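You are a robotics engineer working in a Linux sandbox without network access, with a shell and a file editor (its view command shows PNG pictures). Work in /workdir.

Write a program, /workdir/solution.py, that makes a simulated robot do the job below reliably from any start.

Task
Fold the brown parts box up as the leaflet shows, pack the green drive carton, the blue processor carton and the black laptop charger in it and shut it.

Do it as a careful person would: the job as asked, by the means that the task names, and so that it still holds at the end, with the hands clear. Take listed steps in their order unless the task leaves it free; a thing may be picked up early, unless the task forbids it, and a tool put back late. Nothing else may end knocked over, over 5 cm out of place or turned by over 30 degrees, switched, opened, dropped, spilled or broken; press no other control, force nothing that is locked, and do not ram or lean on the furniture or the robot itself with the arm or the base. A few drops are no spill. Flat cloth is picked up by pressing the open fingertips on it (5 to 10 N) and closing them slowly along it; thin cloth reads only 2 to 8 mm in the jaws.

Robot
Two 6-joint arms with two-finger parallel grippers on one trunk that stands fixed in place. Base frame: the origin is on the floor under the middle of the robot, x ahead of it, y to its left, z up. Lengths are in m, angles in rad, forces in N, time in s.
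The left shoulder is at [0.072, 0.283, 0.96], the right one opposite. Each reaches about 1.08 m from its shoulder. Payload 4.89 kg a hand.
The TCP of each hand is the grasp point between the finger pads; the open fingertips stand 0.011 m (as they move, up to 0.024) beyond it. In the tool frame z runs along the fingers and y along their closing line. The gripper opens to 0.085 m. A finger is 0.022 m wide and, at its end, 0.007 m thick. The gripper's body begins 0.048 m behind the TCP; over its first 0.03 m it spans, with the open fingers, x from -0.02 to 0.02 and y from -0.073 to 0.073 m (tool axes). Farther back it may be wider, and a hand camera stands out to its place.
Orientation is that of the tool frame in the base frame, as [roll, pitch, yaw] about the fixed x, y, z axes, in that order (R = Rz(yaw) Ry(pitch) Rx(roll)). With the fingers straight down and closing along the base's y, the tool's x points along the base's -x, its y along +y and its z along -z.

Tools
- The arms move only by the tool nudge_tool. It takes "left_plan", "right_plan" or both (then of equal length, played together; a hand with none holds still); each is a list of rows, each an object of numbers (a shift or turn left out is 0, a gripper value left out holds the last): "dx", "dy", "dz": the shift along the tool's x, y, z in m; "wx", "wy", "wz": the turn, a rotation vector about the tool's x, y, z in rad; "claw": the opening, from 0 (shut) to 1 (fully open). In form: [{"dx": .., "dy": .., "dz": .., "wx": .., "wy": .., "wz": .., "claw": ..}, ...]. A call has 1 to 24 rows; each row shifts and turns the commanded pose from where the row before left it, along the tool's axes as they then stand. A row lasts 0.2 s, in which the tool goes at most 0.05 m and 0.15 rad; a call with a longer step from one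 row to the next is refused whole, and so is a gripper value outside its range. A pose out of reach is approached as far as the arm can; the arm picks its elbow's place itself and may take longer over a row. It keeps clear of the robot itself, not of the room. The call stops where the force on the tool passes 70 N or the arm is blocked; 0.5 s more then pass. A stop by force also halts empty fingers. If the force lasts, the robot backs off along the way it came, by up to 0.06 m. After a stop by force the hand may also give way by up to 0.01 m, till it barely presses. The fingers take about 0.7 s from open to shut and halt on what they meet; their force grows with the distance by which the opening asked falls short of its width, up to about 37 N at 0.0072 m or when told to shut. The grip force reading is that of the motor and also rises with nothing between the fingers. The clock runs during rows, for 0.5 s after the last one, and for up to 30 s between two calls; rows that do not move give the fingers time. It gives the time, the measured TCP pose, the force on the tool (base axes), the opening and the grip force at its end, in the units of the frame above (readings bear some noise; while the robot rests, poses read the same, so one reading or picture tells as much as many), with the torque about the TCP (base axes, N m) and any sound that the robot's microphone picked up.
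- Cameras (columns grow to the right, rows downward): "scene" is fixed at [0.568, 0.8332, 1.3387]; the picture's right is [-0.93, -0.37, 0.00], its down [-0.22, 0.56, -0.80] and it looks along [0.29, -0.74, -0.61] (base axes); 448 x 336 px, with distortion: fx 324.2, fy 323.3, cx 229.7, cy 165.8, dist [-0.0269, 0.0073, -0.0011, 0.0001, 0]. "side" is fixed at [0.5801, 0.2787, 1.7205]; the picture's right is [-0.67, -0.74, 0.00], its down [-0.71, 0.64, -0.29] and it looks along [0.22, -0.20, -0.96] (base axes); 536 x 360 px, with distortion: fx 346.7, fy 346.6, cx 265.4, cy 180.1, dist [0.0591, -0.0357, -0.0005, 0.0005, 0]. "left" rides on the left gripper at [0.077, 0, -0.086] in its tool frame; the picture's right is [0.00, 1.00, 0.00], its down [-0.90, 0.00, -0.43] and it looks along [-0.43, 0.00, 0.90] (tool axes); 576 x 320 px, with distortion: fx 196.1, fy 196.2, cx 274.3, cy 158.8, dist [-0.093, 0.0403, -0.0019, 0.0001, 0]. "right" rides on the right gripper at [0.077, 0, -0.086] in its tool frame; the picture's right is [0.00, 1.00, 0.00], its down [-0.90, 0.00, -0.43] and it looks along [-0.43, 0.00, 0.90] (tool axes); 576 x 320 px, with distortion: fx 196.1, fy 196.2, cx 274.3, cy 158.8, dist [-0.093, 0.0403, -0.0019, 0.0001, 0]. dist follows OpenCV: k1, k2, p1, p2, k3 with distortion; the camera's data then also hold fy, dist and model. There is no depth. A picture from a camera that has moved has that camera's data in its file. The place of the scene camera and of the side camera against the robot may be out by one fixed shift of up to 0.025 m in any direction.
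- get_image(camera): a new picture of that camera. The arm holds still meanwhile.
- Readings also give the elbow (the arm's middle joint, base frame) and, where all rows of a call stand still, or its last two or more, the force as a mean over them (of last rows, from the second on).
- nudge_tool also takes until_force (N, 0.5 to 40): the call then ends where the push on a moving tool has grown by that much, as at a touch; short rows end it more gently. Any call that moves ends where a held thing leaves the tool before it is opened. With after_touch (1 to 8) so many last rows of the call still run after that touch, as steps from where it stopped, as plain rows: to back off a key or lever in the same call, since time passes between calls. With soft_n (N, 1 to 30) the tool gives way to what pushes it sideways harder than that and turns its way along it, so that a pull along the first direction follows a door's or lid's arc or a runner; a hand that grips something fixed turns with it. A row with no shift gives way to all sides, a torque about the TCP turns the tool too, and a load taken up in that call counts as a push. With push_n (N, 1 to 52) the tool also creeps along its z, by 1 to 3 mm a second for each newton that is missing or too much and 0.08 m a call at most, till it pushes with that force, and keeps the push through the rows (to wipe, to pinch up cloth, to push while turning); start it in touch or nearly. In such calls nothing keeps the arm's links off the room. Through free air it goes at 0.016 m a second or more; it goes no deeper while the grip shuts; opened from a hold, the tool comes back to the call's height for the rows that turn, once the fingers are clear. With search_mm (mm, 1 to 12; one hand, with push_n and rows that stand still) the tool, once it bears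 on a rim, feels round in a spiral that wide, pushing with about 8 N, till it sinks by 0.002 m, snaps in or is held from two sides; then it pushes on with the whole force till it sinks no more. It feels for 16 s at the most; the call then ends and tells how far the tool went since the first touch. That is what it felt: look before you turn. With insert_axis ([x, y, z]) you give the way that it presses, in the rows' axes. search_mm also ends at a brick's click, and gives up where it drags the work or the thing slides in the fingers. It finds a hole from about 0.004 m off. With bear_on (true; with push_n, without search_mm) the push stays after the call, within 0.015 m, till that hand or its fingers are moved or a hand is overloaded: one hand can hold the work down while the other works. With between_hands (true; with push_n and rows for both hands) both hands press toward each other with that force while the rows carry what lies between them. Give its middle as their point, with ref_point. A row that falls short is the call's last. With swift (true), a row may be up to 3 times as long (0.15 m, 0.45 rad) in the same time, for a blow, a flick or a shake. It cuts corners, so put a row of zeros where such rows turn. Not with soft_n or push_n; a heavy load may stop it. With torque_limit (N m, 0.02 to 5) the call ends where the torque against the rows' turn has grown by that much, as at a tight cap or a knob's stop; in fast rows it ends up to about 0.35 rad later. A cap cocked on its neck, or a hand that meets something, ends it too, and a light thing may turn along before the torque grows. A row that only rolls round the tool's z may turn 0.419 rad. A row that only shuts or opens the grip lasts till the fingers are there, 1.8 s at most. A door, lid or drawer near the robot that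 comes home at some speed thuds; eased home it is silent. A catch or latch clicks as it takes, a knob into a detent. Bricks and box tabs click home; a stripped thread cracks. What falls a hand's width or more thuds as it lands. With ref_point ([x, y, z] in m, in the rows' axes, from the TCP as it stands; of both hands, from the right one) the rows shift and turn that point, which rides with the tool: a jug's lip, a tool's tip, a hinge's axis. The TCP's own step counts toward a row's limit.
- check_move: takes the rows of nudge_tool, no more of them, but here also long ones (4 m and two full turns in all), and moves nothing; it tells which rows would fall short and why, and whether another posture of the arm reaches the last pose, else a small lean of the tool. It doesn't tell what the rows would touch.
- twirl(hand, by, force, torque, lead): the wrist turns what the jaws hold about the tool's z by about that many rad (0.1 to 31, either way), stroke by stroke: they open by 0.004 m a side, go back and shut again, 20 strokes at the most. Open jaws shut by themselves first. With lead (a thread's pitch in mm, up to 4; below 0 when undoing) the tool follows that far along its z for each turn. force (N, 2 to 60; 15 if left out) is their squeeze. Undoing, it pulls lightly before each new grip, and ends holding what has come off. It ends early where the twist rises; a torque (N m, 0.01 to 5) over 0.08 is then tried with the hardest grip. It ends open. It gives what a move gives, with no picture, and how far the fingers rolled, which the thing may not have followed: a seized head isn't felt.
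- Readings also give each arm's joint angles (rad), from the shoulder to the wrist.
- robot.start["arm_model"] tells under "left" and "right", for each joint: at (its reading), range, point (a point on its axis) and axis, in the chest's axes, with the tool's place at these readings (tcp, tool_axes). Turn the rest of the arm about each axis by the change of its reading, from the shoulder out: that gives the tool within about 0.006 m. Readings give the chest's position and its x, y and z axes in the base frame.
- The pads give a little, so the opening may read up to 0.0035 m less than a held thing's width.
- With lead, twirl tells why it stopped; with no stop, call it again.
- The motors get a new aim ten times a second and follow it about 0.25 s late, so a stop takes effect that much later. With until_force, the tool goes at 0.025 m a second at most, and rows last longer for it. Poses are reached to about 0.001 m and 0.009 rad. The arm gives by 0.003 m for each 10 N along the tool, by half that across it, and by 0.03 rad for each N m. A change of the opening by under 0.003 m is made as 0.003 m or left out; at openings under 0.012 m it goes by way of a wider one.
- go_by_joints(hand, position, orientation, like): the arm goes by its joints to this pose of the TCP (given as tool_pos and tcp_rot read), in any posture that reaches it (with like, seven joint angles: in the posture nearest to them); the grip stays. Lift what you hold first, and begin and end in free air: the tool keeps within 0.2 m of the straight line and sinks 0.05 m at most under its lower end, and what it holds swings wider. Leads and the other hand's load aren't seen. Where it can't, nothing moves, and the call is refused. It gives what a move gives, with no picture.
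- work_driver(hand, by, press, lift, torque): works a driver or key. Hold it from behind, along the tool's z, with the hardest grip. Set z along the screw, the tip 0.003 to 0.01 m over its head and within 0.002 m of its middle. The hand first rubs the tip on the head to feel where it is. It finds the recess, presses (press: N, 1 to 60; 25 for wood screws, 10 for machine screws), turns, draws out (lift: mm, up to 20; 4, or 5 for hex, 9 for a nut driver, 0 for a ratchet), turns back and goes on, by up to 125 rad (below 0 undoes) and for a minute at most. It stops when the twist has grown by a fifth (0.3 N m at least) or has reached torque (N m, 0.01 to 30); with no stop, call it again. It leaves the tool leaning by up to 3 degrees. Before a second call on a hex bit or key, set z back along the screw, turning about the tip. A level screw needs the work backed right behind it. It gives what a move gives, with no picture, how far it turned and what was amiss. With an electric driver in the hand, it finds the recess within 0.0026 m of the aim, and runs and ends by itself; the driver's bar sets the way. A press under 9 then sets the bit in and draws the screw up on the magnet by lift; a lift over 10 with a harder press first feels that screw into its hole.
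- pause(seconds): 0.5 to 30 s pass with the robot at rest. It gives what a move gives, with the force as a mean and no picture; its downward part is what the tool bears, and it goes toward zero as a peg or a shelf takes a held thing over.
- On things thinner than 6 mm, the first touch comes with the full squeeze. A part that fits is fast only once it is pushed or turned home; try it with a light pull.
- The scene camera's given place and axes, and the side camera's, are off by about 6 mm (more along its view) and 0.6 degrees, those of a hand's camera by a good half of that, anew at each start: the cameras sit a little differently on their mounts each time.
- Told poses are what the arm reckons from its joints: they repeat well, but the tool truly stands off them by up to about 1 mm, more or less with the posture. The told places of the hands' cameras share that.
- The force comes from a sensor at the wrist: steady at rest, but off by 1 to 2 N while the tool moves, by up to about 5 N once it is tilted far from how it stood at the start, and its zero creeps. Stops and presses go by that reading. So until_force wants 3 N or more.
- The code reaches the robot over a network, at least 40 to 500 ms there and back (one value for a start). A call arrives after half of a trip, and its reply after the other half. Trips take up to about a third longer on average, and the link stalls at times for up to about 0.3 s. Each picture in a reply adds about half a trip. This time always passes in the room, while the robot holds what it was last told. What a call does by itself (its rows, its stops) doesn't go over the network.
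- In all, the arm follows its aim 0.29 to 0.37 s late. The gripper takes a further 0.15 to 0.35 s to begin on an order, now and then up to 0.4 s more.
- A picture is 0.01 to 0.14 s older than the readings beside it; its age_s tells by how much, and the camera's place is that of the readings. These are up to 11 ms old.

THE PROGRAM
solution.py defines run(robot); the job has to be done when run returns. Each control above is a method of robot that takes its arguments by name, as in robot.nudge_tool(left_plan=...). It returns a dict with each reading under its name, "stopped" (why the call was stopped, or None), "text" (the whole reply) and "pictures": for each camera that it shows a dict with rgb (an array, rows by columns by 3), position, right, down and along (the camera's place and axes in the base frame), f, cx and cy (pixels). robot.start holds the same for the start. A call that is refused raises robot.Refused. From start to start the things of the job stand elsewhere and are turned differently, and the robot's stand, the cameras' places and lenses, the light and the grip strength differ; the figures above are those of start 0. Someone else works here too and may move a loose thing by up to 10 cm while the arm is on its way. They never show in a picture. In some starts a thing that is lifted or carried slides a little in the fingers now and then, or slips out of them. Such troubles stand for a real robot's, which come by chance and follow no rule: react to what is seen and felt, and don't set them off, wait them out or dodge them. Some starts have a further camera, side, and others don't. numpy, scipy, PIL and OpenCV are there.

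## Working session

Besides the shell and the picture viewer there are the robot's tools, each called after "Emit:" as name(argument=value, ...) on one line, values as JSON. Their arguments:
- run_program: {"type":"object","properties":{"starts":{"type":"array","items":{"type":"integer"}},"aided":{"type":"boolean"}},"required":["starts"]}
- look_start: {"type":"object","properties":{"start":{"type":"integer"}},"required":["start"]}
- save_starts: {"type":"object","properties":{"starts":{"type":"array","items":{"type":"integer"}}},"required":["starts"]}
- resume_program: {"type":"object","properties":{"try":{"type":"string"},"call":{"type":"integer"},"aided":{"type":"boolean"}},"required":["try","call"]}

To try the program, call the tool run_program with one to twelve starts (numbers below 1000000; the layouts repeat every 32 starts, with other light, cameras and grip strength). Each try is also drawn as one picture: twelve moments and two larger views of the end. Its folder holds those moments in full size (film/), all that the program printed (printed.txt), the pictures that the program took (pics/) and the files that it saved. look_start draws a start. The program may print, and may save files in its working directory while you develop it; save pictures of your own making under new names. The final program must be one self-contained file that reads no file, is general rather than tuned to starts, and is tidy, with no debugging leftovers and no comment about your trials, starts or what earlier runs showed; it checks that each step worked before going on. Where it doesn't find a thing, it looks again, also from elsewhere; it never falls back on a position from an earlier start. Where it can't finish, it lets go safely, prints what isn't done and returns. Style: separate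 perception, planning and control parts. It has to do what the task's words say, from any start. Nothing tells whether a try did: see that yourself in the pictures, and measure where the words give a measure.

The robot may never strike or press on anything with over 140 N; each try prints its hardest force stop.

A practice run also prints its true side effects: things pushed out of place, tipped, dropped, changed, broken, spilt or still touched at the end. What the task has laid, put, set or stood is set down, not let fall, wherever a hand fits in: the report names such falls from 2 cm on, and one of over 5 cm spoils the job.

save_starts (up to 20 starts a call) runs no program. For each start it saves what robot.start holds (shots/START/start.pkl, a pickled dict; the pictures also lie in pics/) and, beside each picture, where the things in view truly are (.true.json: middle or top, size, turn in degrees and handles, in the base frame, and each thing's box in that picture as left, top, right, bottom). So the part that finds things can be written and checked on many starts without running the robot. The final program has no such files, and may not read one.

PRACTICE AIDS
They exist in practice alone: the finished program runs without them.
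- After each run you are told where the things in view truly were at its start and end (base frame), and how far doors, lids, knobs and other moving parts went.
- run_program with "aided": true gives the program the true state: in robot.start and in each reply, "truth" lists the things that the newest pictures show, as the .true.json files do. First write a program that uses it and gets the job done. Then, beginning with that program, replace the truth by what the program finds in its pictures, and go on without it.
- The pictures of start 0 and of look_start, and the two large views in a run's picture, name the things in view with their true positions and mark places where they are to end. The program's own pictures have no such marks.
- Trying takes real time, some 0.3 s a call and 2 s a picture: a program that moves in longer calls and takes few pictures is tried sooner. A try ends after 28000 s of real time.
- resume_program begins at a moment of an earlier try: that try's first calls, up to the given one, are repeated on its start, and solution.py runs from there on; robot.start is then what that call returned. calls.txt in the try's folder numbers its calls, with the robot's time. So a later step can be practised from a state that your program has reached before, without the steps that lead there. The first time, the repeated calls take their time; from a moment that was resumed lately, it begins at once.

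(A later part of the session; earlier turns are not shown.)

```bash
cd /workdir && cat dev/src/3*.py dev/src/4*.py
```

```text
# ======================================================================================
# Planning
# ======================================================================================

FULL_GAP = 85.0
FLANK = 11.0                # half a finger's width
CAMERA = np.array([77.0, 0.0, -86.0])
SHELF = (215.0, -25.0)      # the shelf fills what lies beyond this x and right of this y of the bench
OVERHANG_PLACE = 58.0       # the box's middle from the bench's edge: its near side then hangs over
DRAG_LAG = 7.0              # by how far a dragging fingertip trails its aim
CARRY_HEIGHT = 66.0         # of a carried thing's underside, which clears the walls
# What the fingers keep off in the box's frame: the tray, widened for their knuckles, and the open lid.
TRAY_OBSTACLES = (rectangle(-108, 108, -94, 90), rectangle(-150, 150, 50, 240))

Grasp = namedtuple('Grasp', 'frame gap')


class Way(namedtuple('Way', 'tip turn gap asked', defaults=(0.0, None))):
    """A waypoint: the point between the fingertips' ends at the opening `gap`, and the hand's attitude.

    `asked` is the opening asked of the fingers, where that is another.
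    """

    def moved(self, by):
        return self._replace(tip=np.add(self.tip, by))

    def at_height(self, z):
        return self._replace(tip=np.append(self.tip[:2], z))

    def asking(self, opening):
        return self._replace(asked=opening)


def attitude(yaw=0.0, lean=0.0, toward=0.0):
    """Fingers down, turned by `yaw`; the hand's back then leans toward the bearing `toward`.

    At yaw 0 the camera is on the robot's side and the fingers close along y.
    """
    return about(about(UP, toward) @ Y, lean) @ about(UP, yaw) @ np.diag([-1.0, 1.0, -1.0])


def tool_pose(frame, way):
    turn = frame.turn @ way.turn
    return frame.world(way.tip) - tip_reach(way.gap) * turn[:, 2], turn


class Arm:
    """Where an arm's links go for a pose of its tool."""

    def __init__(self, model, chest):
        points = 1000 * (np.array(model['point']) + chest)
        across, roll = np.array(model['axis'][1]), np.array(model['axis'][6])
        self.shoulder = points[0]
        self.offset = (points[5] - points[0]) @ across
        self.upper = np.linalg.norm(np.cross(points[3] - points[1], across))
        self.fore = np.linalg.norm(np.cross(points[4] - points[3], across))
        self.wrist = np.linalg.norm(np.cross(points[6] - points[5], roll))
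        self.hand = abs((1000 * (np.array(model['tcp']) + chest) - points[5]) @ roll)

    def posture(self, tcp, turn):
        """The stretch that the arm has to spare, its wrist's roll, and balls (middle, radius) round its links."""
        middle = tcp - self.hand * turn[:, 2]
        reach = middle - self.shoulder
        bearing = np.arctan2(reach[1], reach[0]) - np.arcsin(self.offset / np.hypot(*reach[:2]))
        across = np.array([-np.sin(bearing), np.cos(bearing), 0.0])
        back = np.cross(across, turn[:, 2])
        back /= np.linalg.norm(back)
        fore_end = middle + self.wrist * back - self.offset * across
        spare = self.upper + self.fore - np.linalg.norm(fore_end - self.shoulder)
        roll = np.degrees(np.arccos(np.clip(back @ turn[:, 0], -1, 1)))
        balls = [(fore_end, 72), (middle + self.wrist * back, 60), (middle, 60), (tcp + turn @ CAMERA, 32),
                 (tcp - 120 * turn[:, 2], 45)] + [(tcp + turn @ [0, side * 60, -62], 22) for side in (-1, 1)]
        balls += [(fore_end + share * (self.shoulder - fore_end), 50) for share in (0.08, 0.16, 0.24)]
        return spare, roll, balls

    def leeway(self, bench, frame, ways):
        """How far the arm stays from its limits and from the shelf at the worst of these waypoints."""
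        margins = []
        for way in ways:
            spare, roll, balls = self.posture(*tool_pose(frame, way))
            margins += [spare - 3, 165 - roll]
            for middle, radius in balls:
                x, y, _ = bench.local(middle)
                margins.append(np.hypot(max(SHELF[0] - x, 0), max(y - SHELF[1], 0)) - radius - 10)
        return min(margins)


def outline_of(polygons, spacing=14.0):
    return np.vstack([along_outline(corners, spacing)[0] for corners in polygons])[:, :2]


def placed(points, places):
    """Flat points, moved to each of the places (x, y, yaw)."""
    places = np.asarray(places, float)
    turned = (points[:, 0] + 1j * points[:, 1]) * np.exp(1j * np.radians(places[..., 2:]))
    return np.stack([turned.real, turned.imag], -1) + places[..., None, :2]


def choose_place(clearance, bench, polygons, wanted_y):
    """A place at the bench's edge where this outline is free, near the base frame's `wanted_y`."""
    places = np.array([(OVERHANG_PLACE, y, 0.0) for y in np.arange(200.0, 600.0, 2)])
    room = clearance.at(placed(outline_of(polygons), places)).min(1)
    best = np.argmax(np.minimum(room, 22) - 0.03 * abs(places[:, 1] + bench.y - wanted_y))
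    if room[best] < -8:
        raise Setback("there is no room for the box at the bench's edge")
    return places[best]


def folding_place(clearance, bench):
    """Where the flat blank is folded, with room for the fingers beside it."""
    fingers = rectangle(-180, 180, -135, 135)
    return choose_place(clearance, bench, [panel.corners for panel in PANELS.values()] + [fingers], 160.0)


def packing_place(clearance, bench):
    """Where the tray gets its lid and is packed, with room for the fingers at both ends."""
    return choose_place(clearance, bench, [rectangle(-100, 100, -112, 340), rectangle(-165, 165, 190, 270)], 110.0)


def plan_slide(clearance, start, goal):
    """Places (x, y, yaw) by which the blank slides from start to goal past the obstacles, in short turns."""
    def shifted(places, by):
        return np.concatenate([placed(np.array([[0.0, by]]), places)[..., 0, :], places[..., 2:]], -1)

    start, goal = shifted(np.array(start), BLANK_MIDDLE), shifted(np.array(goal), BLANK_MIDDLE)
    goal[2] = start[2] + wrap(goal[2] - start[2])
    outline = outline_of([panel.corners for name, panel in PANELS.items() if name != 'floor'], 25.0) - [0, BLANK_MIDDLE]
    weights = np.array([1.0, 1.0, 2.5])

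    def cost(routes):
        legs = np.diff(routes, axis=1)
        places = routes[:, :-1, None] + legs[:, :, None] * np.linspace(0.02, 0.98, 14)[:, None]
        points = placed(outline, places)
        room = clearance.at(points.reshape(-1, len(outline), 2)).min(1).reshape(places.shape[:3])
        room = np.minimum(room, places[..., 0] - 30)
        length = np.linalg.norm(legs * weights, axis=2)
        return np.sum(length * np.mean(1 + (np.maximum(20 - room, 0) / 6) ** 3, axis=2), axis=1)

    random = np.random.default_rng(0)
    route = np.linspace(start, goal, 4)
    for spread in (70, 50, 35, 25, 15, 10):
        routes = np.tile(route, (300, 1, 1))
        routes[1:, 1:3] += random.normal(size=(299, 2, 3)) * [spread, spread, spread * (0.1 + abs(goal - start)[2] / 200)]
        route = routes[np.argmin(cost(routes))]
    stops = [start]
    for corner in route[1:]:
        pieces = int(abs(corner - stops[-1])[2] // 30) + 1
        stops += list(np.linspace(stops[-1], corner, pieces + 1)[1:])
    return shifted(np.array(stops), -BLANK_MIDDLE)


def slide_fingers(places):
    """Two points of the blank, left and right of its middle, that stay on the bench at all these places."""
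    yaw = np.mean([places[0][2], places[-1][2]])
    polygons = [np.float32(panel.corners) for panel in PANELS.values()]
    ring = np.array([spoke(X, angle)[[0, 2]] for angle in range(0, 360, 45)]) * 22

    def usable(point):
        on_card = all(any(cv2.pointPolygonTest(corners, tuple(map(float, point + offset)), False) >= 0
                          for corners in polygons) for offset in ring)
        return on_card and placed(point[None], places)[:, 0, 0].min() > 25

    fingers = {}
    for side, sign in (('left', 1), ('right', -1)):
        options = [np.array([0, BLANK_MIDDLE]) + placed(np.array([[x, sign * y]]), [0, 0, -yaw])[0]
                   for y in (115, 100, 85) for x in (0, 25, -25, 50)]
        fingers[side] = next(filter(usable, options), None)
        if fingers[side] is None:
            raise Setback('the blank hangs too far over the edge')
    return fingers


def plan_drag(arms, bench, stops):
    """Waypoints in the bench's frame for the two fingertips that take the blank through the stops."""
    places = np.vstack([np.linspace(start, end, 5)[:-1] for start, end in zip(stops, stops[1:])] + [stops[-1]])
    paths = {}
    for side, point in slide_fingers(places).items():
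        track = placed(point[None], places)[:, 0]
        last_leg = track[-1] - track[-2]
        track = np.vstack([track, track[-1] + DRAG_LAG * last_leg / max(np.linalg.norm(last_leg), 0.5)])
        turns = [attitude(0, 15, 90)] if side == 'left' else [
            attitude(0, lean, toward) for lean, toward in ((15, -90), (0, 0), (15, -150), (30, -150), (40, -170))]
        options = [[Way(np.append(spot, 0), turn) for spot in track] for turn in turns]
        paths[side] = max(options, key=lambda path: min(arms[side].leeway(bench, bench, path), 20))
    return paths


def room_for(points, obstacles):
    """The least distance from the points to the obstacles, each a frame and a rectangle in it."""
    gaps = [np.inf]
    for frame, corners in obstacles:
        low, high = np.min(corners, axis=0), np.max(corners, axis=0)
        beyond = np.maximum(low - frame.local(points)[:, :2], frame.local(points)[:, :2] - high)
        gaps.append(np.min(np.linalg.norm(np.maximum(beyond, 0), axis=1) + np.minimum(beyond.max(1), 0)))
    return min(gaps)


def lies_inside(thing, box, frame):
    """Whether the thing is in the tray, clear of where the lid's wings and flap go."""
    x, y, _ = box.local(frame.world(slab(thing.corners, 0))).T
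    return abs(x).max() < 83 and y.min() > -60 and y.max() < 74


def plan_grasp(arm, bench, thing, frame, obstacles, margin=0.0):
    """The best upright grasp of the thing, or None."""
    options = []
    for yaw in 90 - thing.packed_yaw + np.arange(0.0, 360.0, thing.period):
        hand = frame.child(0, 0, yaw)
        for gap in np.minimum(thing.grip + np.array([20.0, 11.0]), FULL_GAP):
            ways = [Way([0, 0, z], attitude(), gap) for z in (thing.grip_height, 85)]
            fingers = np.vstack([along_outline(rectangle(-FLANK, FLANK, side * gap / 2, side * (gap / 2 + 10)), 5.0)[0]
                                 for side in (-1, 1)])
            room = room_for(hand.world(fingers), obstacles)
            if room > 3 + margin and arm.leeway(bench, hand, ways) > margin:
                options.append((min(room, 10) + gap / 4 - abs(wrap(hand.yaw - bench.yaw - 60)) / 60, Grasp(hand, gap)))
    return max(options, default=(0, None))[1]


def plan_fetch(arm, bench, box, thing, frame, obstacles):
    """Where a fingertip can draw the thing so that it can be grasped, and the hand's attitude; or None."""
    start = bench.place_of(frame)
    outline = along_outline(thing.corners, 10.0)[0]
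    least = min(room_for(frame.world(outline), obstacles) - 1.0, 6.0)
    spots = np.array(list(itertools.product(np.arange(55.0, 330.0, 15), np.arange(60.0, 480.0, 15))))
    spots = spots[np.argsort(np.linalg.norm(spots - start[:2], axis=1))]
    for margin, spot in itertools.product((18.0, 6.0), spots):
        goal = bench.child(*spot, start[2])
        if box.local(goal.origin)[1] > 0 or room_for(goal.world(outline), obstacles) < margin:
            continue
        path = [bench.child(*place, start[2]) for place in np.linspace(start[:2], spot, 12)]
        if plan_grasp(arm, bench, thing, goal, obstacles, margin) is None:
            continue
        if room_for(np.vstack([stop.world(outline) for stop in path]), obstacles) < least:
            continue
        for lean, toward in itertools.product((15, 25, 35, 45, 52), (180, 150, 210)):
            turn = attitude(-90, lean, toward)
            ways = [Way([*place, thing.height + z], turn) for place in (start[:2], spot) for z in (0, 70)]
            if arm.leeway(bench, bench, ways) > 8:
                return goal, turn
    return None


class Crease(namedtuple('Crease', 'name hinge out length turn over radius rest')):
    """Waypoints for a fingertip that bends a flat panel up and over its hinge.

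    Card springs back, so the panel is pressed to the angle `over`, at `radius`, to `rest` at about a right angle.
    """

    def beside(self, z):
        return Way(self.hinge + self.out * (self.length + FLANK + 6) + z * UP, self.turn)

    def at_edge(self, angle, bite, z):
        return Way(self.hinge + FLANK * self.out + (self.length - bite) * spoke(self.out, angle) + z * UP, self.turn)

    def on_face(self, angle):
        return Way(self.hinge + FLANK * self.out + self.radius * spoke(self.out, angle)
                   + CARD / 2 * (UP + spoke(self.out, angle - 90)), self.turn)

    def bend_at(self, tip):
        run, rise = (tip - self.hinge) @ self.out - FLANK, tip[2] - CARD / 2
        return np.degrees(np.arctan2(rise, run) + CARD / 2 / np.hypot(run, rise))


def side_crease(name, side):
    return Crease(name, side * HALF_WIDTH * X + 35 * Y, side * X, WALL, attitude(), 148, 40, 89)


def wing_crease(name, side):
    return Crease(name, side * LID_HALF_WIDTH * X + 230 * Y, side * X, TUCK, attitude(), 146, 33, 86)


def flap_crease():
    return Crease('flap', FLAP_HINGE * Y, Y, TUCK, attitude(-90), 168, 33, 102)


def ear_ways(side, end, turn):
    """The open fingers sweep an ear round till they straddle it and its side wall. Gives the way in and out."""
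    gap, low = 42.0, 18.0

    def way(inward, outward, z=low):
        return Way(np.array([side * (HALF_WIDTH - inward), end * (EAR_HINGE + outward), z]), turn, gap)

    def sin_cos(angle):
        return np.sin(np.radians(angle)), np.cos(np.radians(angle))

    sweep = [way(44 * sin - 1.5 * cos - 12 - gap / 2, 44 * cos + 1.5 * sin + FLANK)
             for sin, cos in map(sin_cos, (-25, 0, 15, 30, 45, 60, 75, 90))]
    for radius, (sin, cos) in zip((33, 35, 38), map(sin_cos, (105, 120, 135))):
        sweep.append(way(radius * sin + 1 - gap / 2, radius * cos + 1.5 + FLANK))
    return [way(-62, 48, 80), way(-62, 48)] + sweep + [way(2.5, -22)], sweep[:5:-1] + [way(8, 30, 80)]


LEVEL = about(Y, -90) @ attitude(-90)


def front_grip(front, top, gap, x=-74.0):
    """The level hand, round the overhanging end of the inner wall, with the front wall and its top so bent."""
    inner = front + top + (4 if top else 0)
    point = (-HALF_DEPTH * Y + CARD / 2 * UP + WALL * spoke(-Y, front) + WALL_TOP * spoke(-Y, front + top)
             + 32 * spoke(-Y, inner))
    return Way(point + x * X, about(X, -inner) @ LEVEL, gap)


def roll_ways():
    """A fingertip stands the front wall up and rolls its upper half inward. Gives the way in and out."""
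    top = -77 * Y + 52.5 * UP
    arc = [top + 38 * spoke(-Y, angle) + 1.5 * spoke(-Y, angle - 90) for angle in np.arange(105, 186, 8)]
    ahead = [(0, -165, 110), (0, -160, 72), (0, -135, 76), (0, -115, 84), (0, -95, 89), (0, -75, 90)]
    inward = ahead + arc + [(0, -38, 44), (0, -39, 40), (0, -40, 36)]
    outward = [(0, -38, 54), (0, -50, 75), (0, -80, 95), (0, -90, 120)]
    return [[Way(np.array(point) - 8 * Y, attitude()) for point in path] for path in (inward, outward)]


def pliers_way(slope):
    """One finger outside the front wall, the other on the inner wall, which slopes down by this angle."""
    inner = -69.5 * Y + 52.5 * UP + 33 * spoke(Y, -slope) + 1.5 * spoke(Y, 90 - slope)
    lean = np.interp(slope, [-23, 0, 25, 50, 70, 90], [38, 28, 18, 9, 3, 0])
    gap = (inner[1] + 78) / np.cos(np.radians(lean))
    return Way(inner - gap / 2 * spoke(Y, lean), attitude(0, lean, -90), gap)


def front_pinch(lean=0.0, z=20.0):
    """The fingers shut on the doubled front wall."""
    return Way(np.array([0, -72, z]), attitude(0, lean, -90), 10.0, 0.0)


def back_hook(angle, inward=12.0):
    """A slanting fingertip under the overhanging end of the back wall, which is raised by `angle`."""
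    slant = 45.0
    point = HALF_DEPTH * Y + CARD / 2 * UP + 34 * spoke(Y, angle) - (HALF_WIDTH - inward) * X
    drop = np.interp(angle, [0, 45, 90], [inward + 9, inward + 9, 0]) * UP
    behind = np.interp(angle, [0, 45, 90], [0, 6, 10]) * Y
    return Way(point - drop + behind, attitude(0, slant, 180))


def lid_push(back, lid, radius, lean, depth=0.0):
    """A finger whose flank, `depth` above its tip, touches the lid's outside at `radius` from its hinge."""
    point = (HALF_DEPTH * Y + CARD / 2 * UP + WALL * spoke(Y, back) + radius * spoke(Y, back + lid)
             - CARD / 2 * spoke(Y, back + lid + 90))
    return Way(point + FLANK * spoke(Y, -lean) - depth * spoke(Y, 90 - lean), attitude(-90, lean, 90))


def lid_lift(angle, bite):
    """A fingertip that lifts the flat lid by the friction on its end."""
    return Way(LID_HINGE * Y + (LID + CARD / 2 - bite) * spoke(Y, angle) + FLANK * Y - CARD / 2 * UP, attitude(-90))


# Arguments of lid_push.
RAISING_SWEEP = ((0, 15, 141, 5, 18), (3, 20, 141, 12, 18), (10, 22, 141, 20, 18), (20, 22, 142, 28, 18),
                 (30, 22, 142, 30, 16), (42, 22, 142, 30, 12), (52, 24, 135, 30), (58, 24, 110, 30), (62, 24, 80, 30),
                 (68, 22, 50, 30), (76, 20, 25, 28), (84, 20, 15, 24), (92, 20, 12, 20))
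SHUTTING_SWEEP = ((45, 13, 142, 30, 14), (55, 20, 142, 30, 10), (65, 22, 130, 30), (75, 26, 105, 28), (85, 34, 90, 25),
                  (90, 45, 90, 20), (90, 55, 100, 18), (90, 62, 106, 16), (90, 69, 112, 15), (90, 75, 118, 15),
                  (90, 81, 122, 15), (90, 86, 124, 15), (90, 90, 125, 15))


# ======================================================================================
# Control
# ======================================================================================

SIDES = ('left', 'right')
ROWS_A_CALL = 24
STIFFNESS = 2.5             # N per mm by which a pressing hand is commanded on


class Slipped(Setback):
    """What the hand carried has left it."""


class Hands:
    """Moves the two hands through waypoints, and reads their forces and cameras."""

    def __init__(self, robot):
        self.robot, self.reply = robot, robot.start
        self.aim = {side: self.pose(side) for side in SIDES}
        self.zero = {side: np.zeros(3) for side in SIDES}
        self.mounts = {side: np.zeros(6) for side in SIDES}
        self.bearing = {}
        self.clicks = 0

    def pose(self, side):
        return (1000 * np.array(self.reply[side + '_tool_pos']),
                Rotation.from_euler('xyz', self.reply[side + '_tcp_rot']).as_matrix())

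    def gap(self, side):
        return float(np.clip(1000 * self.reply[side + '_finger_gap'], 0, FULL_GAP))

    def way(self, side, frame):
        """Where the hand is, as a waypoint."""
        tcp, turn = self.pose(side)
        return Way(frame.local(tcp + tip_reach(self.gap(side)) * turn[:, 2]), frame.turn.T @ turn, self.gap(side))

    def force(self, side, frame):
        """The force on the hand since it last hovered."""
        return (np.array(self.reply[side + '_contact_force']) - self.zero[side]) @ frame.turn

    def look(self, side):
        picture = self.robot.get_image(camera=side)['pictures'][side]
        return View(picture, self.mounts[side], *self.pose(side), self.gap(side))

    def wait(self, seconds):
        self.take(self.robot.pause(seconds=seconds))

    def take(self, reply):
        self.reply = reply
        self.clicks += sum(line.count('click') for line in reply['text'].splitlines() if 'heard' in line)

    def move(self, frame, left=None, right=None, step=40.0, settle=0, carrying=False, **options):
        """Takes the hands through waypoints, by at most `step` a row. Tells whether a touch ended it."""
        paths = {side: [ways] if isinstance(ways, Way) else list(ways)
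                 for side, ways in zip(SIDES, (left, right)) if ways is not None}
        self.bearing = {side: spot for side, spot in self.bearing.items() if side not in paths}
        count = max(map(len, paths.values()))
        goals = [{side: (*tool_pose(frame, way), min((way.gap if way.asked is None else way.asked) / FULL_GAP, 1))
                  for side, way in zip(paths, (ways[min(i, len(ways) - 1)] for ways in paths.values()))}
                 for i in range(count)]
        goals += goals[-1:] * settle
        interruptions = 0
        while goals:
            goals = self.subdivide(goals, step)
            batch, goals = goals[:ROWS_A_CALL], goals[ROWS_A_CALL:]
            self.take(self.robot.nudge_tool(**{side + '_plan': self.rows(side, batch) for side in paths}, **options))
            stopped = self.reply['stopped']
            for side in paths:
                self.aim[side] = self.pose(side) if stopped else batch[-1][side][:2]
            short = [side for side in paths if any(f'{side} hand out of reach' in key for key in self.reply)]
            if short and not self.nearly_there(short, batch[-1]):
                raise Setback(f'the {short[0]} hand cannot reach there')
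            if not stopped:
                continue
            if 'left the tool' in stopped and carrying:
                raise Slipped('the thing slipped out of the fingers')
            if 'left the tool' in stopped and interruptions < 4:
                row = re.search(r'row (\d+)', stopped)
                goals = batch[int(row.group(1)) - 1 if row else -1:] + goals
                interruptions += 1
            elif 'until_force' in options and 'as much as was asked' in stopped:
                return True
            else:
                raise Setback(stopped)
        return False

    def nearly_there(self, sides, goal):
        for side in sides:
            self.aim[side] = self.pose(side)
        return all(np.linalg.norm(self.aim[side][0] - goal[side][0]) < 6 for side in sides)

    def subdivide(self, goals, step):
        """Puts poses between the goals, so that each is one row from the last."""
        last, poses = dict(self.aim), []
        for goal in goals:
            shift = {side: goal[side][0] - last[side][0] for side in goal}
            twist = {side: Rotation.from_matrix(last[side][1].T @ goal[side][1]).as_rotvec() for side in goal}
            count = int(np.ceil(max([1.0] + [np.linalg.norm(by) / step - 1e-6 for by in shift.values()]
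                                    + [np.linalg.norm(by) / 0.14 - 1e-6 for by in twist.values()])))
            for share in np.arange(1, count + 1) / count:
                poses.append({side: (last[side][0] + share * shift[side],
                                     last[side][1] @ Rotation.from_rotvec(share * twist[side]).as_matrix(), goal[side][2])
                              for side in goal})
            last.update(goal)
        return poses

    def rows(self, side, poses):
        (tcp, turn), rows = self.aim[side], []
        for pose in poses:
            values = [*turn.T @ (pose[side][0] - tcp) / 1000,
                      *Rotation.from_matrix(turn.T @ pose[side][1]).as_rotvec(), pose[side][2]]
            rows.append({key: round(float(value), 7)
                         for key, value in zip(('dx', 'dy', 'dz', 'wx', 'wy', 'wz', 'claw'), values)})
            tcp, turn = pose[side][:2]
        return rows

    def hover(self, frame, left=None, right=None, step=40.0):
        """Goes to rest in free air; there the commanded pose and the force's zero are read anew."""
        self.move(frame, left, right, step, settle=2)
        for side, ways in zip(SIDES, (left, right)):
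            if ways is not None:
                self.aim[side] = self.pose(side)
                self.zero[side] = np.array(self.reply[side + '_contact_force'])

    def press(self, side, frame, way, direction, force, travel):
        """Shifts the hand from `way` along `direction` till it presses with `force`. Gives the shift."""
        shift = 0.0
        for _ in range(4):
            missing = force + self.force(side, frame) @ direction
            wanted = float(np.clip(shift + missing / STIFFNESS, -travel, travel))
            if abs(missing) < 0.7 + 0.1 * force or wanted == shift:
                break
            shift = wanted
            self.move(frame, **{side: way.moved(shift * direction)}, step=2)
        return shift

    def hold(self, side, frame, spot, turn, force):
        """Bears down on a spot with the shut fingers, and stays so while the other hand works."""
        if self.bearing.get(side) == spot and self.force(side, frame)[2] > 0.6 * force:
            return
        way = Way(np.array(spot, float), turn)
        self.rise(side, frame, way.tip[2] + 90)
        self.hover(frame, **{side: [way.moved(100 * UP), way.moved(15 * UP)]})
        self.move(frame, **{side: way}, step=8)
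        eased = [way.moved(-by * X) for by in (0, 0, 0, 0, 0, 1.3, 2.7, 4, 4, 4, 4)]
        self.move(frame, **{side: eased}, push_n=force, bear_on=True, insert_axis=[float(v) for v in turn.T @ -UP])
        if self.force(side, frame)[2] < 0.6 * force:
            raise Setback("the hand doesn't bear on the box")
        self.bearing[side] = spot

    def rise(self, side, frame, height):
        """Goes straight up to this height, if the hand is lower."""
        way = self.way(side, frame)
        if way.tip[2] < height - 12:
            self.aim[side] = self.pose(side)
            self.hover(frame, **{side: way.at_height(height + 16 * (side in self.bearing))})

    def release(self, side, frame):
        """Opens fingers that grip something by a little."""
        if self.gap(side) > 2 and self.reply[side + '_finger_force'] > 3:
            self.aim[side] = self.pose(side)
            self.move(frame, **{side: self.way(side, frame).asking(self.gap(side) + 12)}, settle=3)
```

```bash
cd /workdir && cat dev/src/5*.py
```

```text
# ======================================================================================
# The job
# ======================================================================================

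TRIES = 3
SAFE_HEIGHT = 125.0
SPRINGY = ('near side', 'far side', 'front', 'back', 'lid', 'near wing', 'far wing', 'flap')
LOOKOUTS = {'left': Way([0, 200, 220], attitude(-90), FULL_GAP), 'right': Way([0, -110, 200], attitude(90), FULL_GAP)}


class Job:
    def __init__(self, robot):
        self.hands = Hands(robot)
        chest = np.array(robot.start['chest position'])
        self.arms = {side: Arm(robot.start['arm_model'][side], chest) for side in SIDES}
        self.bench = self.box = self.clearance = self.packing_place = None
        self.bends, self.things = {}, {}

    def steps(self):
        return [
            ('find the flat box', self.survey),
            ("slide it to the bench's edge", self.slide_blank),
            ('fold up the near side wall', partial(self.fold_side, 'near side', NEAR)),
            ('fold up the far side wall', partial(self.fold_side, 'far side', FAR)),
            ('fold in the far back ear', partial(self.fold_ear, 'far back ear', FAR, 1)),
            ('fold in the near back ear', partial(self.fold_ear, 'near back ear', NEAR, 1)),
            ('fold in the far front ear', partial(self.fold_ear, 'far front ear', FAR, -1)),
            ('fold in the near front ear', partial(self.fold_ear, 'near front ear', NEAR, -1)),
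            ('raise the front wall', self.raise_front),
            ('roll the front wall over the ears', self.roll_front),
            ("lock the front wall's tabs", self.lock_front),
            ('draw the tray toward the things', self.shift_tray),
            ('raise the back wall', self.raise_back),
            ("fold the lid's near wing", partial(self.fold_lid_edge, wing_crease('near wing', NEAR), 160)),
            ("fold the lid's far wing", partial(self.fold_lid_edge, wing_crease('far wing', FAR), 160)),
            ("fold the lid's flap", partial(self.fold_lid_edge, flap_crease(), 185)),
            ('stand the lid up', self.raise_lid),
            *[(f'pack the {thing.name}', partial(self.pack, thing)) for thing in THINGS],
            ('shut the lid', self.shut),
        ]

    def attempt(self, step):
        for tries_left in reversed(range(TRIES)):
            try:
                return step()
            except Setback as setback:
                if not tries_left:
                    raise
                print(f'Trying again, as {setback}.')
                self.let_go()

    def let_go(self):
        """Eases the grips and lifts the hands clear."""
        frame = self.box or Frame(0.0, 0.0, BENCH_HEIGHT, 0.0)
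        for side in SIDES:
            with suppress(Setback):
                self.hands.release(side, frame)
                self.hands.rise(side, frame, SAFE_HEIGHT)

    # ---- Looking ----

    def look_from(self, frame, **ways):
        self.hands.hover(frame, **ways)
        return [self.hands.look(side) for side in ways]

    def survey(self):
        level = Frame(0.0, 0.0, BENCH_HEIGHT, 0.0)
        wide = []
        for x, y, z in ((640, 90, 290), (560, 30, 340), (660, 170, 360)):
            wide = self.look_from(level, left=Way([x, y + 240, z], attitude(), FULL_GAP),
                                  right=Way([x, y - 240, z], attitude(), FULL_GAP))
            with suppress(Setback):
                self.bench = find_bench(wide, BENCH_HEIGHT)
                self.box = find_blank(wide, self.bench).frame
                break
        else:
            raise Setback("the bench and the flat box aren't in view")
        close = self.look_from(self.bench, left=Way([170, 560, 240], attitude(-90), FULL_GAP),
                               right=Way([130, 100, 240], attitude(90), FULL_GAP))
        self.box = calibrate([(self.box, wide), (find_blank(close, self.bench).frame, close)], self.hands.mounts)[-1]
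        self.bench = fit_bench(wide + close, self.bench)
        self.spot_things(wide + close)
        self.clearance = Clearance(wide + close, self.bench, self.box, self.things)
        self.packing_place = packing_place(self.clearance, self.bench)

    def refind_blank(self, views):
        """Tells by how far the flat blank is off where it was thought to be."""
        fit = fit_box(views, self.box, {})
        if support(fit)[0] < 0.6:
            fit = find_blank(views, self.bench)
        error, self.box = self.box.place_of(fit.frame), fit.frame
        return np.linalg.norm(error)

    def inspect(self, *sides):
        """Looks at the box and finds its place anew. Gives the views and the bends seen."""
        for side in sides:
            self.hands.rise(side, self.box, SAFE_HEIGHT)
        views = self.look_from(self.box, **{side: LOOKOUTS[side] for side in sides})
        fit = fit_box(views, self.box, self.bends, [name for name in self.bends if name in SPRINGY])
        self.box = fit.frame
        return views, fit.bends

    def confirm(self, side, bends, slack=20):
        """Checks in a picture that these hinges are bent about so."""
        before, self.bends = self.bends, {**self.bends, **bends}
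        views, seen = self.inspect(side)
        for name, bend in bends.items():
            if abs(seen[name] - bend) > slack or not looks_bent(views, self.box, seen, name):
                self.bends = before
                raise Setback(f"the {name} hasn't stayed folded")

    def spot_things(self, views):
        """Notes the things that these views show, and gives them."""
        seen = {thing: find_thing(views, thing, self.bench, (0, 460), (0, 700)) for thing in THINGS}
        seen = {thing: frame for thing, frame in seen.items() if frame}
        self.things.update(seen)
        return seen

    def locate(self, thing):
        for x, y, yaw in ((130, 110, 90), (90, 150, 0), (130, 260, 90), (150, 190, 45)):
            self.hands.rise('right', self.bench, 200)
            if thing in self.spot_things(self.look_from(self.bench, right=Way([x, y, 240], attitude(yaw), FULL_GAP))):
                return self.things[thing]
        raise Setback(f"the {thing.name} isn't in view")

    def still_there(self, thing, frame, way):
        """Looks at the thing from a waypoint over it, and corrects its place. Tells whether that was near."""
        last = self.things[thing]
        for aside in (0, -55):
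            views = self.look_from(frame, right=way.moved(aside * way.turn[:, 0] + abs(aside) / 2 * UP))
            seen = find_thing(views, thing, last, (-140, 140), (-140, 140))
            if seen:
                self.things[thing] = seen
                x, y, yaw = last.place_of(seen)
                return np.hypot(x, y) < 8 and abs(wrap(yaw, thing.period)) < 10
        self.locate(thing)
        return False

    # ---- Sliding the blank ----

    def slide_blank(self):
        goal = folding_place(self.clearance, self.bench)
        for _ in range(14):
            start = self.bench.place_of(self.box)
            if np.all(abs(self.bench.child(*goal).place_of(self.box)) < (5, 12, 2.5)):
                break
            stops = plan_slide(self.clearance, start, goal)
            self.drag(stops[:max(2, np.argmax(np.append(abs(stops[:, 2] - start[2]) > 42, True)))])
        else:
            raise Setback("the blank doesn't follow the fingers")
        self.inspect(*SIDES)

    def drag(self, stops):
        """Presses two fingertips on the blank and takes it through the stops."""
        hands, bench = self.hands, self.bench
        paths = plan_drag(self.arms, bench, stops)

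        def at(index, z, gap=0.0):
            return {side: path[index].at_height(z)._replace(gap=gap) for side, path in paths.items()}

        if self.refind_blank(self.look_from(bench, **at(0, 110, FULL_GAP))) > 12:
            return
        hands.hover(bench, **at(0, 60))
        hands.hover(bench, **at(0, 40))
        if not hands.move(bench, **at(0, -15), step=5, until_force=4):
            raise Setback("the fingers don't find the blank")
        hands.move(bench, **at(0, -2), step=3)
        if min(hands.force(side, bench)[2] for side in SIDES) < 5:
            raise Setback("the fingers don't bear on the blank")
        felt = hands.way('left', bench).tip[2] - CARD
        hands.move(bench, **{side: [way.at_height(felt - 2) for way in path] for side, path in paths.items()}, step=6)
        hands.move(bench, **at(-1, 30), step=10)
        self.box = bench.child(*stops[-1], z=felt)
        self.bench = bench.child(0, 0, z=felt)
        self.refind_blank(self.look_from(bench, **at(-1, 150, FULL_GAP)))

    # ---- Folding ----

    def bite(self, crease, z, force):
        """Sets the left fingertip against a flat panel's edge. Gives the crease as felt and the depth of the bite."""
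        hands, box = self.hands, self.box
        first = crease.at_edge(0, 5, z)
        hands.move(box, left=[crease.beside(z + 1.5), crease.at_edge(0, 0, z + 1), first], step=3)
        depth = 5 + hands.press('left', box, first, -crease.out, force, 9)
        if hands.force('left', box) @ crease.out < 0.6 * force:
            raise Setback(f"the fingertip doesn't find the edge of the {crease.name}")
        felt = (hands.way('left', box).tip - crease.at_edge(0, 0, z).tip) @ crease.out
        return crease._replace(hinge=crease.hinge + felt * crease.out), depth + felt

    def prise(self, crease):
        """On the bench there is no getting under an edge, so friction lifts the panel till it keeps a set."""
        hands, box = self.hands, self.box
        for force in (16, 18, 21):
            felt, depth = self.bite(crease, -2.5, force)
            hands.move(box, left=[felt.at_edge(angle, depth + angle / 25, -2.5 * max(1 - angle / 20, 0))
                                  for angle in np.linspace(0, 38, 7)[1:]])
            lifted = hands.force('left', box) @ crease.out > 4
            hands.move(box, left=[felt.beside(25).moved(3 * crease.out), felt.beside(1.5)])
            if lifted:
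                return felt
        raise Setback(f'the {crease.name} slips off the fingertip')

    def bend(self, crease):
        """The left fingertip bends a flat panel over, while the right hand holds the box down."""
        hands, box, out = self.hands, self.box, crease.out
        overhangs = out[0] < 0
        hands.rise('left', box, 100)
        hands.hover(box, left=[crease.beside(100), crease.beside(-10 if overhangs else 5)])
        if overhangs:
            start, low = 0, -10
            crease = self.bite(crease, low - 1, 12)[0]
        else:
            start, low = 12, 1 - crease.length * np.sin(np.radians(12))
            crease = self.prise(crease)
            hands.move(box, left=crease.at_edge(start, 5, low - 1), step=4)
        hands.move(box, left=[crease.at_edge(angle, 5, low) for angle in np.linspace(start, 65, 12)])
        if hands.force('left', box) @ out < 1.5:
            raise Setback(f'the {crease.name} slipped off the fingertip')
        aim = crease.over + 3
        hands.move(box, left=[crease.on_face(angle) for angle in np.linspace(80, aim, 10)], step=6)
        for _ in range(3):
            missing = crease.over - crease.bend_at(hands.way('left', box).tip)
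            if missing < 1:
                break
            aim += 1.6 * missing
            hands.move(box, left=crease.on_face(aim), step=3)
        hands.wait(15)
        clear = crease.on_face(85).moved(22 * out)
        hands.move(box, left=[crease.on_face(angle) for angle in (125, 105, 85)] + [clear, clear.moved(45 * UP)], step=12)
        self.confirm('left', {crease.name: crease.rest})

    def hold_floor(self, side):
        if side == 'right':
            self.hands.hold('right', self.box, (0, -50, 7), attitude(0, 30, -90), 45)
        else:
            self.hands.hold('left', self.box, (-10, 35, 7), attitude(0, 30, 90), 35)

    def hold_tray(self):
        self.hands.hold('right', self.box, (0, -5, 8), attitude(90, 22, -90), 35)

    def fold_side(self, name, side):
        self.hold_floor('right')
        self.bend(side_crease(name, side))

    def fold_ear(self, name, side, end):
        """Sweeps the ear round and pinches it against its side wall, from where it springs back square."""
        hands = self.hands
        if end > 0:
            hand, turn, pinch = 'left', attitude(-90), 12
            self.hold_floor('right')
        else:
            hand, turn, pinch = 'right', attitude(90, 10, -110), 15
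            if 'right' in hands.bearing:
                self.inspect('right')
            self.hold_floor('left')
        inward, outward = ear_ways(side, end, turn)
        hands.hover(self.box, **{hand: [inward[0].at_height(SAFE_HEIGHT), inward[0]]})
        hands.move(self.box, **{hand: inward}, step=12, settle=1)
        hands.move(self.box, **{hand: inward[-1].asking(pinch)}, settle=4)
        hands.move(self.box, **{hand: [inward[-1]] * 3 + outward}, step=12)
        self.confirm(hand, {name: 88})

    def raise_front(self):
        """The level right hand takes the front wall's overhanging end and swings it up."""
        hands, box = self.hands, self.box
        self.hold_floor('left')
        tipping = [Way([-70, -166, 130], attitude(), 25), Way([-90, -166, 130], about(Y, -45) @ attitude(-45), 25),
                   Way([-125, -166, 70], LEVEL, 25)]
        hands.hover(box, right=tipping + [front_grip(0, 0, 25, -120)])
        hands.move(box, right=front_grip(0, 0, 25), step=10)
        hands.move(box, right=front_grip(0, 0, 5), settle=4)
        hands.move(box, right=[front_grip(front, 4, 5) for front in np.linspace(0, 90, 14)[1:]]
                   + [front_grip(90, top, 5) for top in np.linspace(4, 40, 6)[1:]])
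        hands.wait(5)
        hands.move(box, right=[front_grip(90 - 40 * share, 40 - 22 * share, 5) for share in np.linspace(0, 1, 8)[1:]])
        hands.move(box, right=[front_grip(50, 18, 24)] * 6 + [front_grip(50, 18, 24, -135)], step=15)
        hands.hover(box, right=[Way([-135, -150, 150], about(Y, -60) @ attitude()), Way([0, -175, 150], attitude())])
        self.confirm('right', {'front': 51, 'top': 13})

    def roll_front(self):
        hands, box = self.hands, self.box
        self.hold_floor('left')
        inward, outward = roll_ways()
        hands.hover(box, right=[inward[0].at_height(160), inward[0]])
        hands.move(box, right=inward, step=9)
        if hands.force('right', box)[2] < 3:
            raise Setback("the front wall doesn't bear against the fingertip")
        hands.wait(5)
        hands.move(box, right=outward, step=12)
        self.confirm('right', {'front': 52, 'top': 57, 'inner': 10})

    def lock_front(self):
        """The fingers close on both layers of the front wall like pliers, and rock till the tabs click in."""
        hands, box = self.hands, self.box
        self.hold_floor('left')
        wide, clicks = pliers_way(-23), hands.clicks
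        hands.hover(box, right=[wide.moved([0, -70, 100]), wide.moved([0, -70, 55])])
        hands.move(box, right=[wide.moved([0, -65, 0]), wide.moved([0, -35, 3])], step=10)
        hands.move(box, right=[wide.moved([0, -15, 2]), wide], step=6, settle=2)
        for slopes in ((-23, 0), (0, 25), (25, 50), (50, 70)):
            hands.move(box, right=[pliers_way(slope) for slope in np.linspace(*slopes, 5)[1:]], settle=1)
        hands.move(box, right=front_pinch(-12).moved(2 * Y).asking(28), settle=2)
        hands.move(box, right=front_pinch(-12), settle=4)
        for stroke in range(16):
            hands.move(box, right=front_pinch((-6, 0, 6, 0)[stroke % 4], 20 - stroke / 4), settle=3)
            if hands.clicks >= clicks + 2:
                break
        hands.move(box, right=front_pinch(), settle=1)
        hands.move(box, right=front_pinch().asking(30), settle=3)
        hands.move(box, right=front_pinch(z=120).asking(30), step=15)
        if hands.clicks < clicks + 2:
            raise Setback("the tabs haven't clicked in")
        self.bends.update(top=80, inner=99)
        self.confirm('right', {'front': 90})

    def pinch_front(self):
        way = front_pinch(z=22).moved(-Y)
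        self.hands.hover(self.box, right=way.at_height(110).asking(35))
        self.hands.move(self.box, right=way.asking(35), step=15)
        self.hands.move(self.box, right=way, settle=3)
        if not 6 < self.hands.gap('right') < 14:
            raise Setback("the front wall isn't between the fingers")
        return way

    def unpinch_front(self, way):
        self.hands.move(self.box, right=way.asking(30), settle=3)
        self.hands.move(self.box, right=way.at_height(110).asking(30), step=20)

    def shift_tray(self):
        self.inspect('left')
        goal = self.bench.child(*self.packing_place)
        if np.any(abs(goal.place_of(self.box)) > (6, 20, 4)):
            way = self.pinch_front()
            self.hands.move(goal, right=way, step=6, settle=2)
            self.box = goal
            self.unpinch_front(way)
            self.inspect(*SIDES)
        if np.any(abs(goal.place_of(self.box)) > (8, 25, 6)):
            raise Setback("the tray didn't follow the fingers")

    def raise_back(self):
        hands, box = self.hands, self.box
        self.hold_tray()
        outside = back_hook(0).moved([-35, 0, -4])
        hands.hover(box, left=[outside.at_height(130), outside])
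        hands.move(box, left=back_hook(0).moved(-4 * UP), step=8)
        hands.move(box, left=[back_hook(angle) for angle in np.linspace(0, 30, 6)])
        hands.move(box, left=[back_hook(angle) for angle in np.linspace(30, 60, 6)[1:]])
        hands.move(box, left=[back_hook(angle) for angle in np.linspace(60, 90, 6)[1:]])
        hands.wait(3)
        hands.move(box, left=[back_hook(angle) for angle in np.linspace(90, 20, 8)[1:]])
        hands.move(box, left=back_hook(20).moved(-70 * X), step=15)
        self.confirm('left', {'back': 40})

    def fold_lid_edge(self, crease, hold_y):
        self.hands.hold('right', self.box, (0, hold_y, 7), attitude(0, 30, -90), 45)
        self.bends.update(back=0)
        self.bend(crease)

    def raise_lid(self):
        hands, box = self.hands, self.box
        self.hold_tray()
        first = lid_lift(0, 3)
        hands.hover(box, left=[first.moved([0, 12, 100]), first.moved([0, 10, 5])])
        hands.move(box, left=[first.moved([0, 10, -1]), first], step=3)
        shift = hands.press('left', box, first, -Y, 11, 8)
        hands.move(box, left=[lid_lift(angle, 3 + shift) for angle in np.linspace(0, 32, 7)[1:]])
        if hands.force('left', box)[1] < 4:
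            raise Setback('the lid slipped off the fingertip')
        hands.move(box, left=[first.moved(by) for by in ([0, 5, 70], [0, 12, 50], [0, 12, 6])])
        hands.move(box, left=lid_push(0, 9, 142, 0, 18), step=4)
        hands.move(box, left=[lid_push(*stop) for stop in RAISING_SWEEP], step=12)
        hands.wait(10)
        hands.move(box, left=[lid_push(70, 15, 20, 30), lid_push(55, 15, 40, 40), Way([0, 200, 70], attitude(-90, 40, 90)),
                              Way([0, 270, 130], attitude(-90, 10, 90)), Way([0, 280, 220], attitude(-90))], step=15)
        self.confirm('left', {'back': 45, 'lid': 13})

    # ---- Packing ----

    def obstacles(self, thing):
        return ([(frame, other.corners) for other, frame in self.things.items() if other is not thing]
                + [(self.box, corners) for corners in TRAY_OBSTACLES])

    def pack(self, thing):
        self.hands.hover(self.box, left=Way([0, 340, 220], attitude(-90)))
        self.locate(thing)
        for _ in range(8):
            if lies_inside(thing, self.box, self.things[thing]):
                return
            grasp = plan_grasp(self.arms['right'], self.bench, thing, self.things[thing], self.obstacles(thing))
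            if grasp is None:
                self.fetch(thing)
            elif self.still_there(thing, grasp.frame, Way(np.array([0, 0, 85]), attitude(), grasp.gap)):
                self.pick_up(thing, grasp)
                self.set_down(thing)
        raise Setback(f'the {thing.name} cannot be had')

    def fetch(self, thing):
        """Draws the thing to where it can be grasped, with a fingertip on its top."""
        hands, bench = self.hands, self.bench
        plan = plan_fetch(self.arms['right'], bench, self.box, thing, self.things[thing], self.obstacles(thing))
        if plan is None:
            raise Setback(f'the {thing.name} is hemmed in')
        goal, turn = plan

        def over(frame, z):
            return Way(np.append(bench.local(frame.origin)[:2], thing.height + z), turn)

        hands.move(bench, right=Way(np.array([140, 150, 170]), turn))
        if not self.still_there(thing, bench, over(self.things[thing], 70)):
            return
        hands.hover(bench, right=[over(self.things[thing], z) for z in (70, 30)])
        touched = hands.move(bench, right=over(self.things[thing], -8), step=5, until_force=3)
        way = hands.way('right', bench)
        if touched and way.tip[2] < thing.height + 14:
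            way = way.moved(hands.press('right', bench, way, -UP, 7, 6) * -UP)
            hands.move(bench, right=over(goal, 0).at_height(way.tip[2]), step=8)
        hands.rise('right', bench, 100)
        hands.move(bench, right=Way(np.array([140, 150, 170]), turn))
        self.locate(thing)

    def pick_up(self, thing, grasp):
        hands, frame = self.hands, self.things[thing]
        frame = frame.child(0, 0, round(frame.place_of(grasp.frame)[2] / 90) * 90)
        way = Way(thing.grip_height * UP, attitude(), thing.grip, grasp.gap)
        hands.hover(frame, right=[way.at_height(85), way.at_height(65)])
        if hands.move(frame, right=way, step=5, until_force=4):
            raise Setback(f'the fingers met something beside the {thing.name}')
        way = way.asking(thing.grip - thing.squeeze)
        hands.move(frame, right=way, settle=4)
        if hands.gap('right') > thing.grip + 2.5 or hands.gap('right') < thing.grip - thing.squeeze + 0.6:
            raise Setback(f"the {thing.name} isn't square between the fingers")
        hands.move(frame, right=way.moved(CARRY_HEIGHT * UP), step=20, carrying=True)

    def set_down(self, thing):
        hands = self.hands
        x, y = thing.berth
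        way = Way(np.array([x, y, thing.grip_height + CARD]), attitude(90), thing.grip, thing.grip - thing.squeeze)
        above = way.moved((CARRY_HEIGHT - CARD) * UP)
        hands.move(self.box, right=[above._replace(tip=np.array([max(x, 20), -60, above.tip[2]])), above],
                   step=30, carrying=True, settle=2)
        hand = self.box.child(x, y, 90, CARRY_HEIGHT)
        held = find_thing([hands.look('right')], thing, hand, (-70, 70), (-70, 70))
        if held is None or abs(hand.place_of(held)[1]) > 8:
            raise Slipped(f'the {thing.name} has left the fingers')
        way = way.moved(-hand.place_of(held)[0] * Y)
        hands.hover(self.box, right=way.at_height(above.tip[2] - 4))
        hands.move(self.box, right=way.at_height(CARD), step=5, until_force=3, carrying=True)
        way = way.at_height(hands.way('right', self.box).tip[2])
        if way.tip[2] > thing.grip_height + CARD + 9:
            raise Setback(f"the {thing.name} doesn't go down to the floor")
        hands.move(self.box, right=way.asking(thing.grip + 7), settle=3)
        hands.move(self.box, right=way.at_height(95).asking(thing.grip + 7), step=15)
        self.things[thing] = self.box.child(x, y, thing.packed_yaw, CARD)
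        self.still_there(thing, self.box, Way(np.array([x, y, 110]), attitude(90), FULL_GAP))

    # ---- Shutting ----

    def shut(self):
        hands, box = self.hands, self.box
        hands.hold('right', box, (0, -83, 54), attitude(90, 30, -90), 20)
        sweep = [lid_push(*stop) for stop in SHUTTING_SWEEP]
        hands.hover(box, left=[Way([0, 290, 200], attitude(-90, 30, 90)), sweep[0].moved(30 * Y)])
        if hands.move(box, left=sweep, step=8, until_force=9):
            raise Setback("the lid's edges catch on the walls")
        hands.press('left', box, sweep[-1], -UP, 8, 12)
        hands.wait(30)
        hands.rise('left', box, SAFE_HEIGHT)
        self.confirm('right', {'back': 88, 'lid': 90})


def run(robot):
    job = Job(robot)
    steps = job.steps()
    for number, (_, step) in enumerate(steps):
        try:
            job.attempt(step)
        except (Setback, robot.Refused) as setback:
            job.let_go()
            print(f'Stopped, as {setback}. Not done: ' + '; '.join(title for title, _ in steps[number:]) + '.')
            return
    print('The box is folded, packed and shut.')
```

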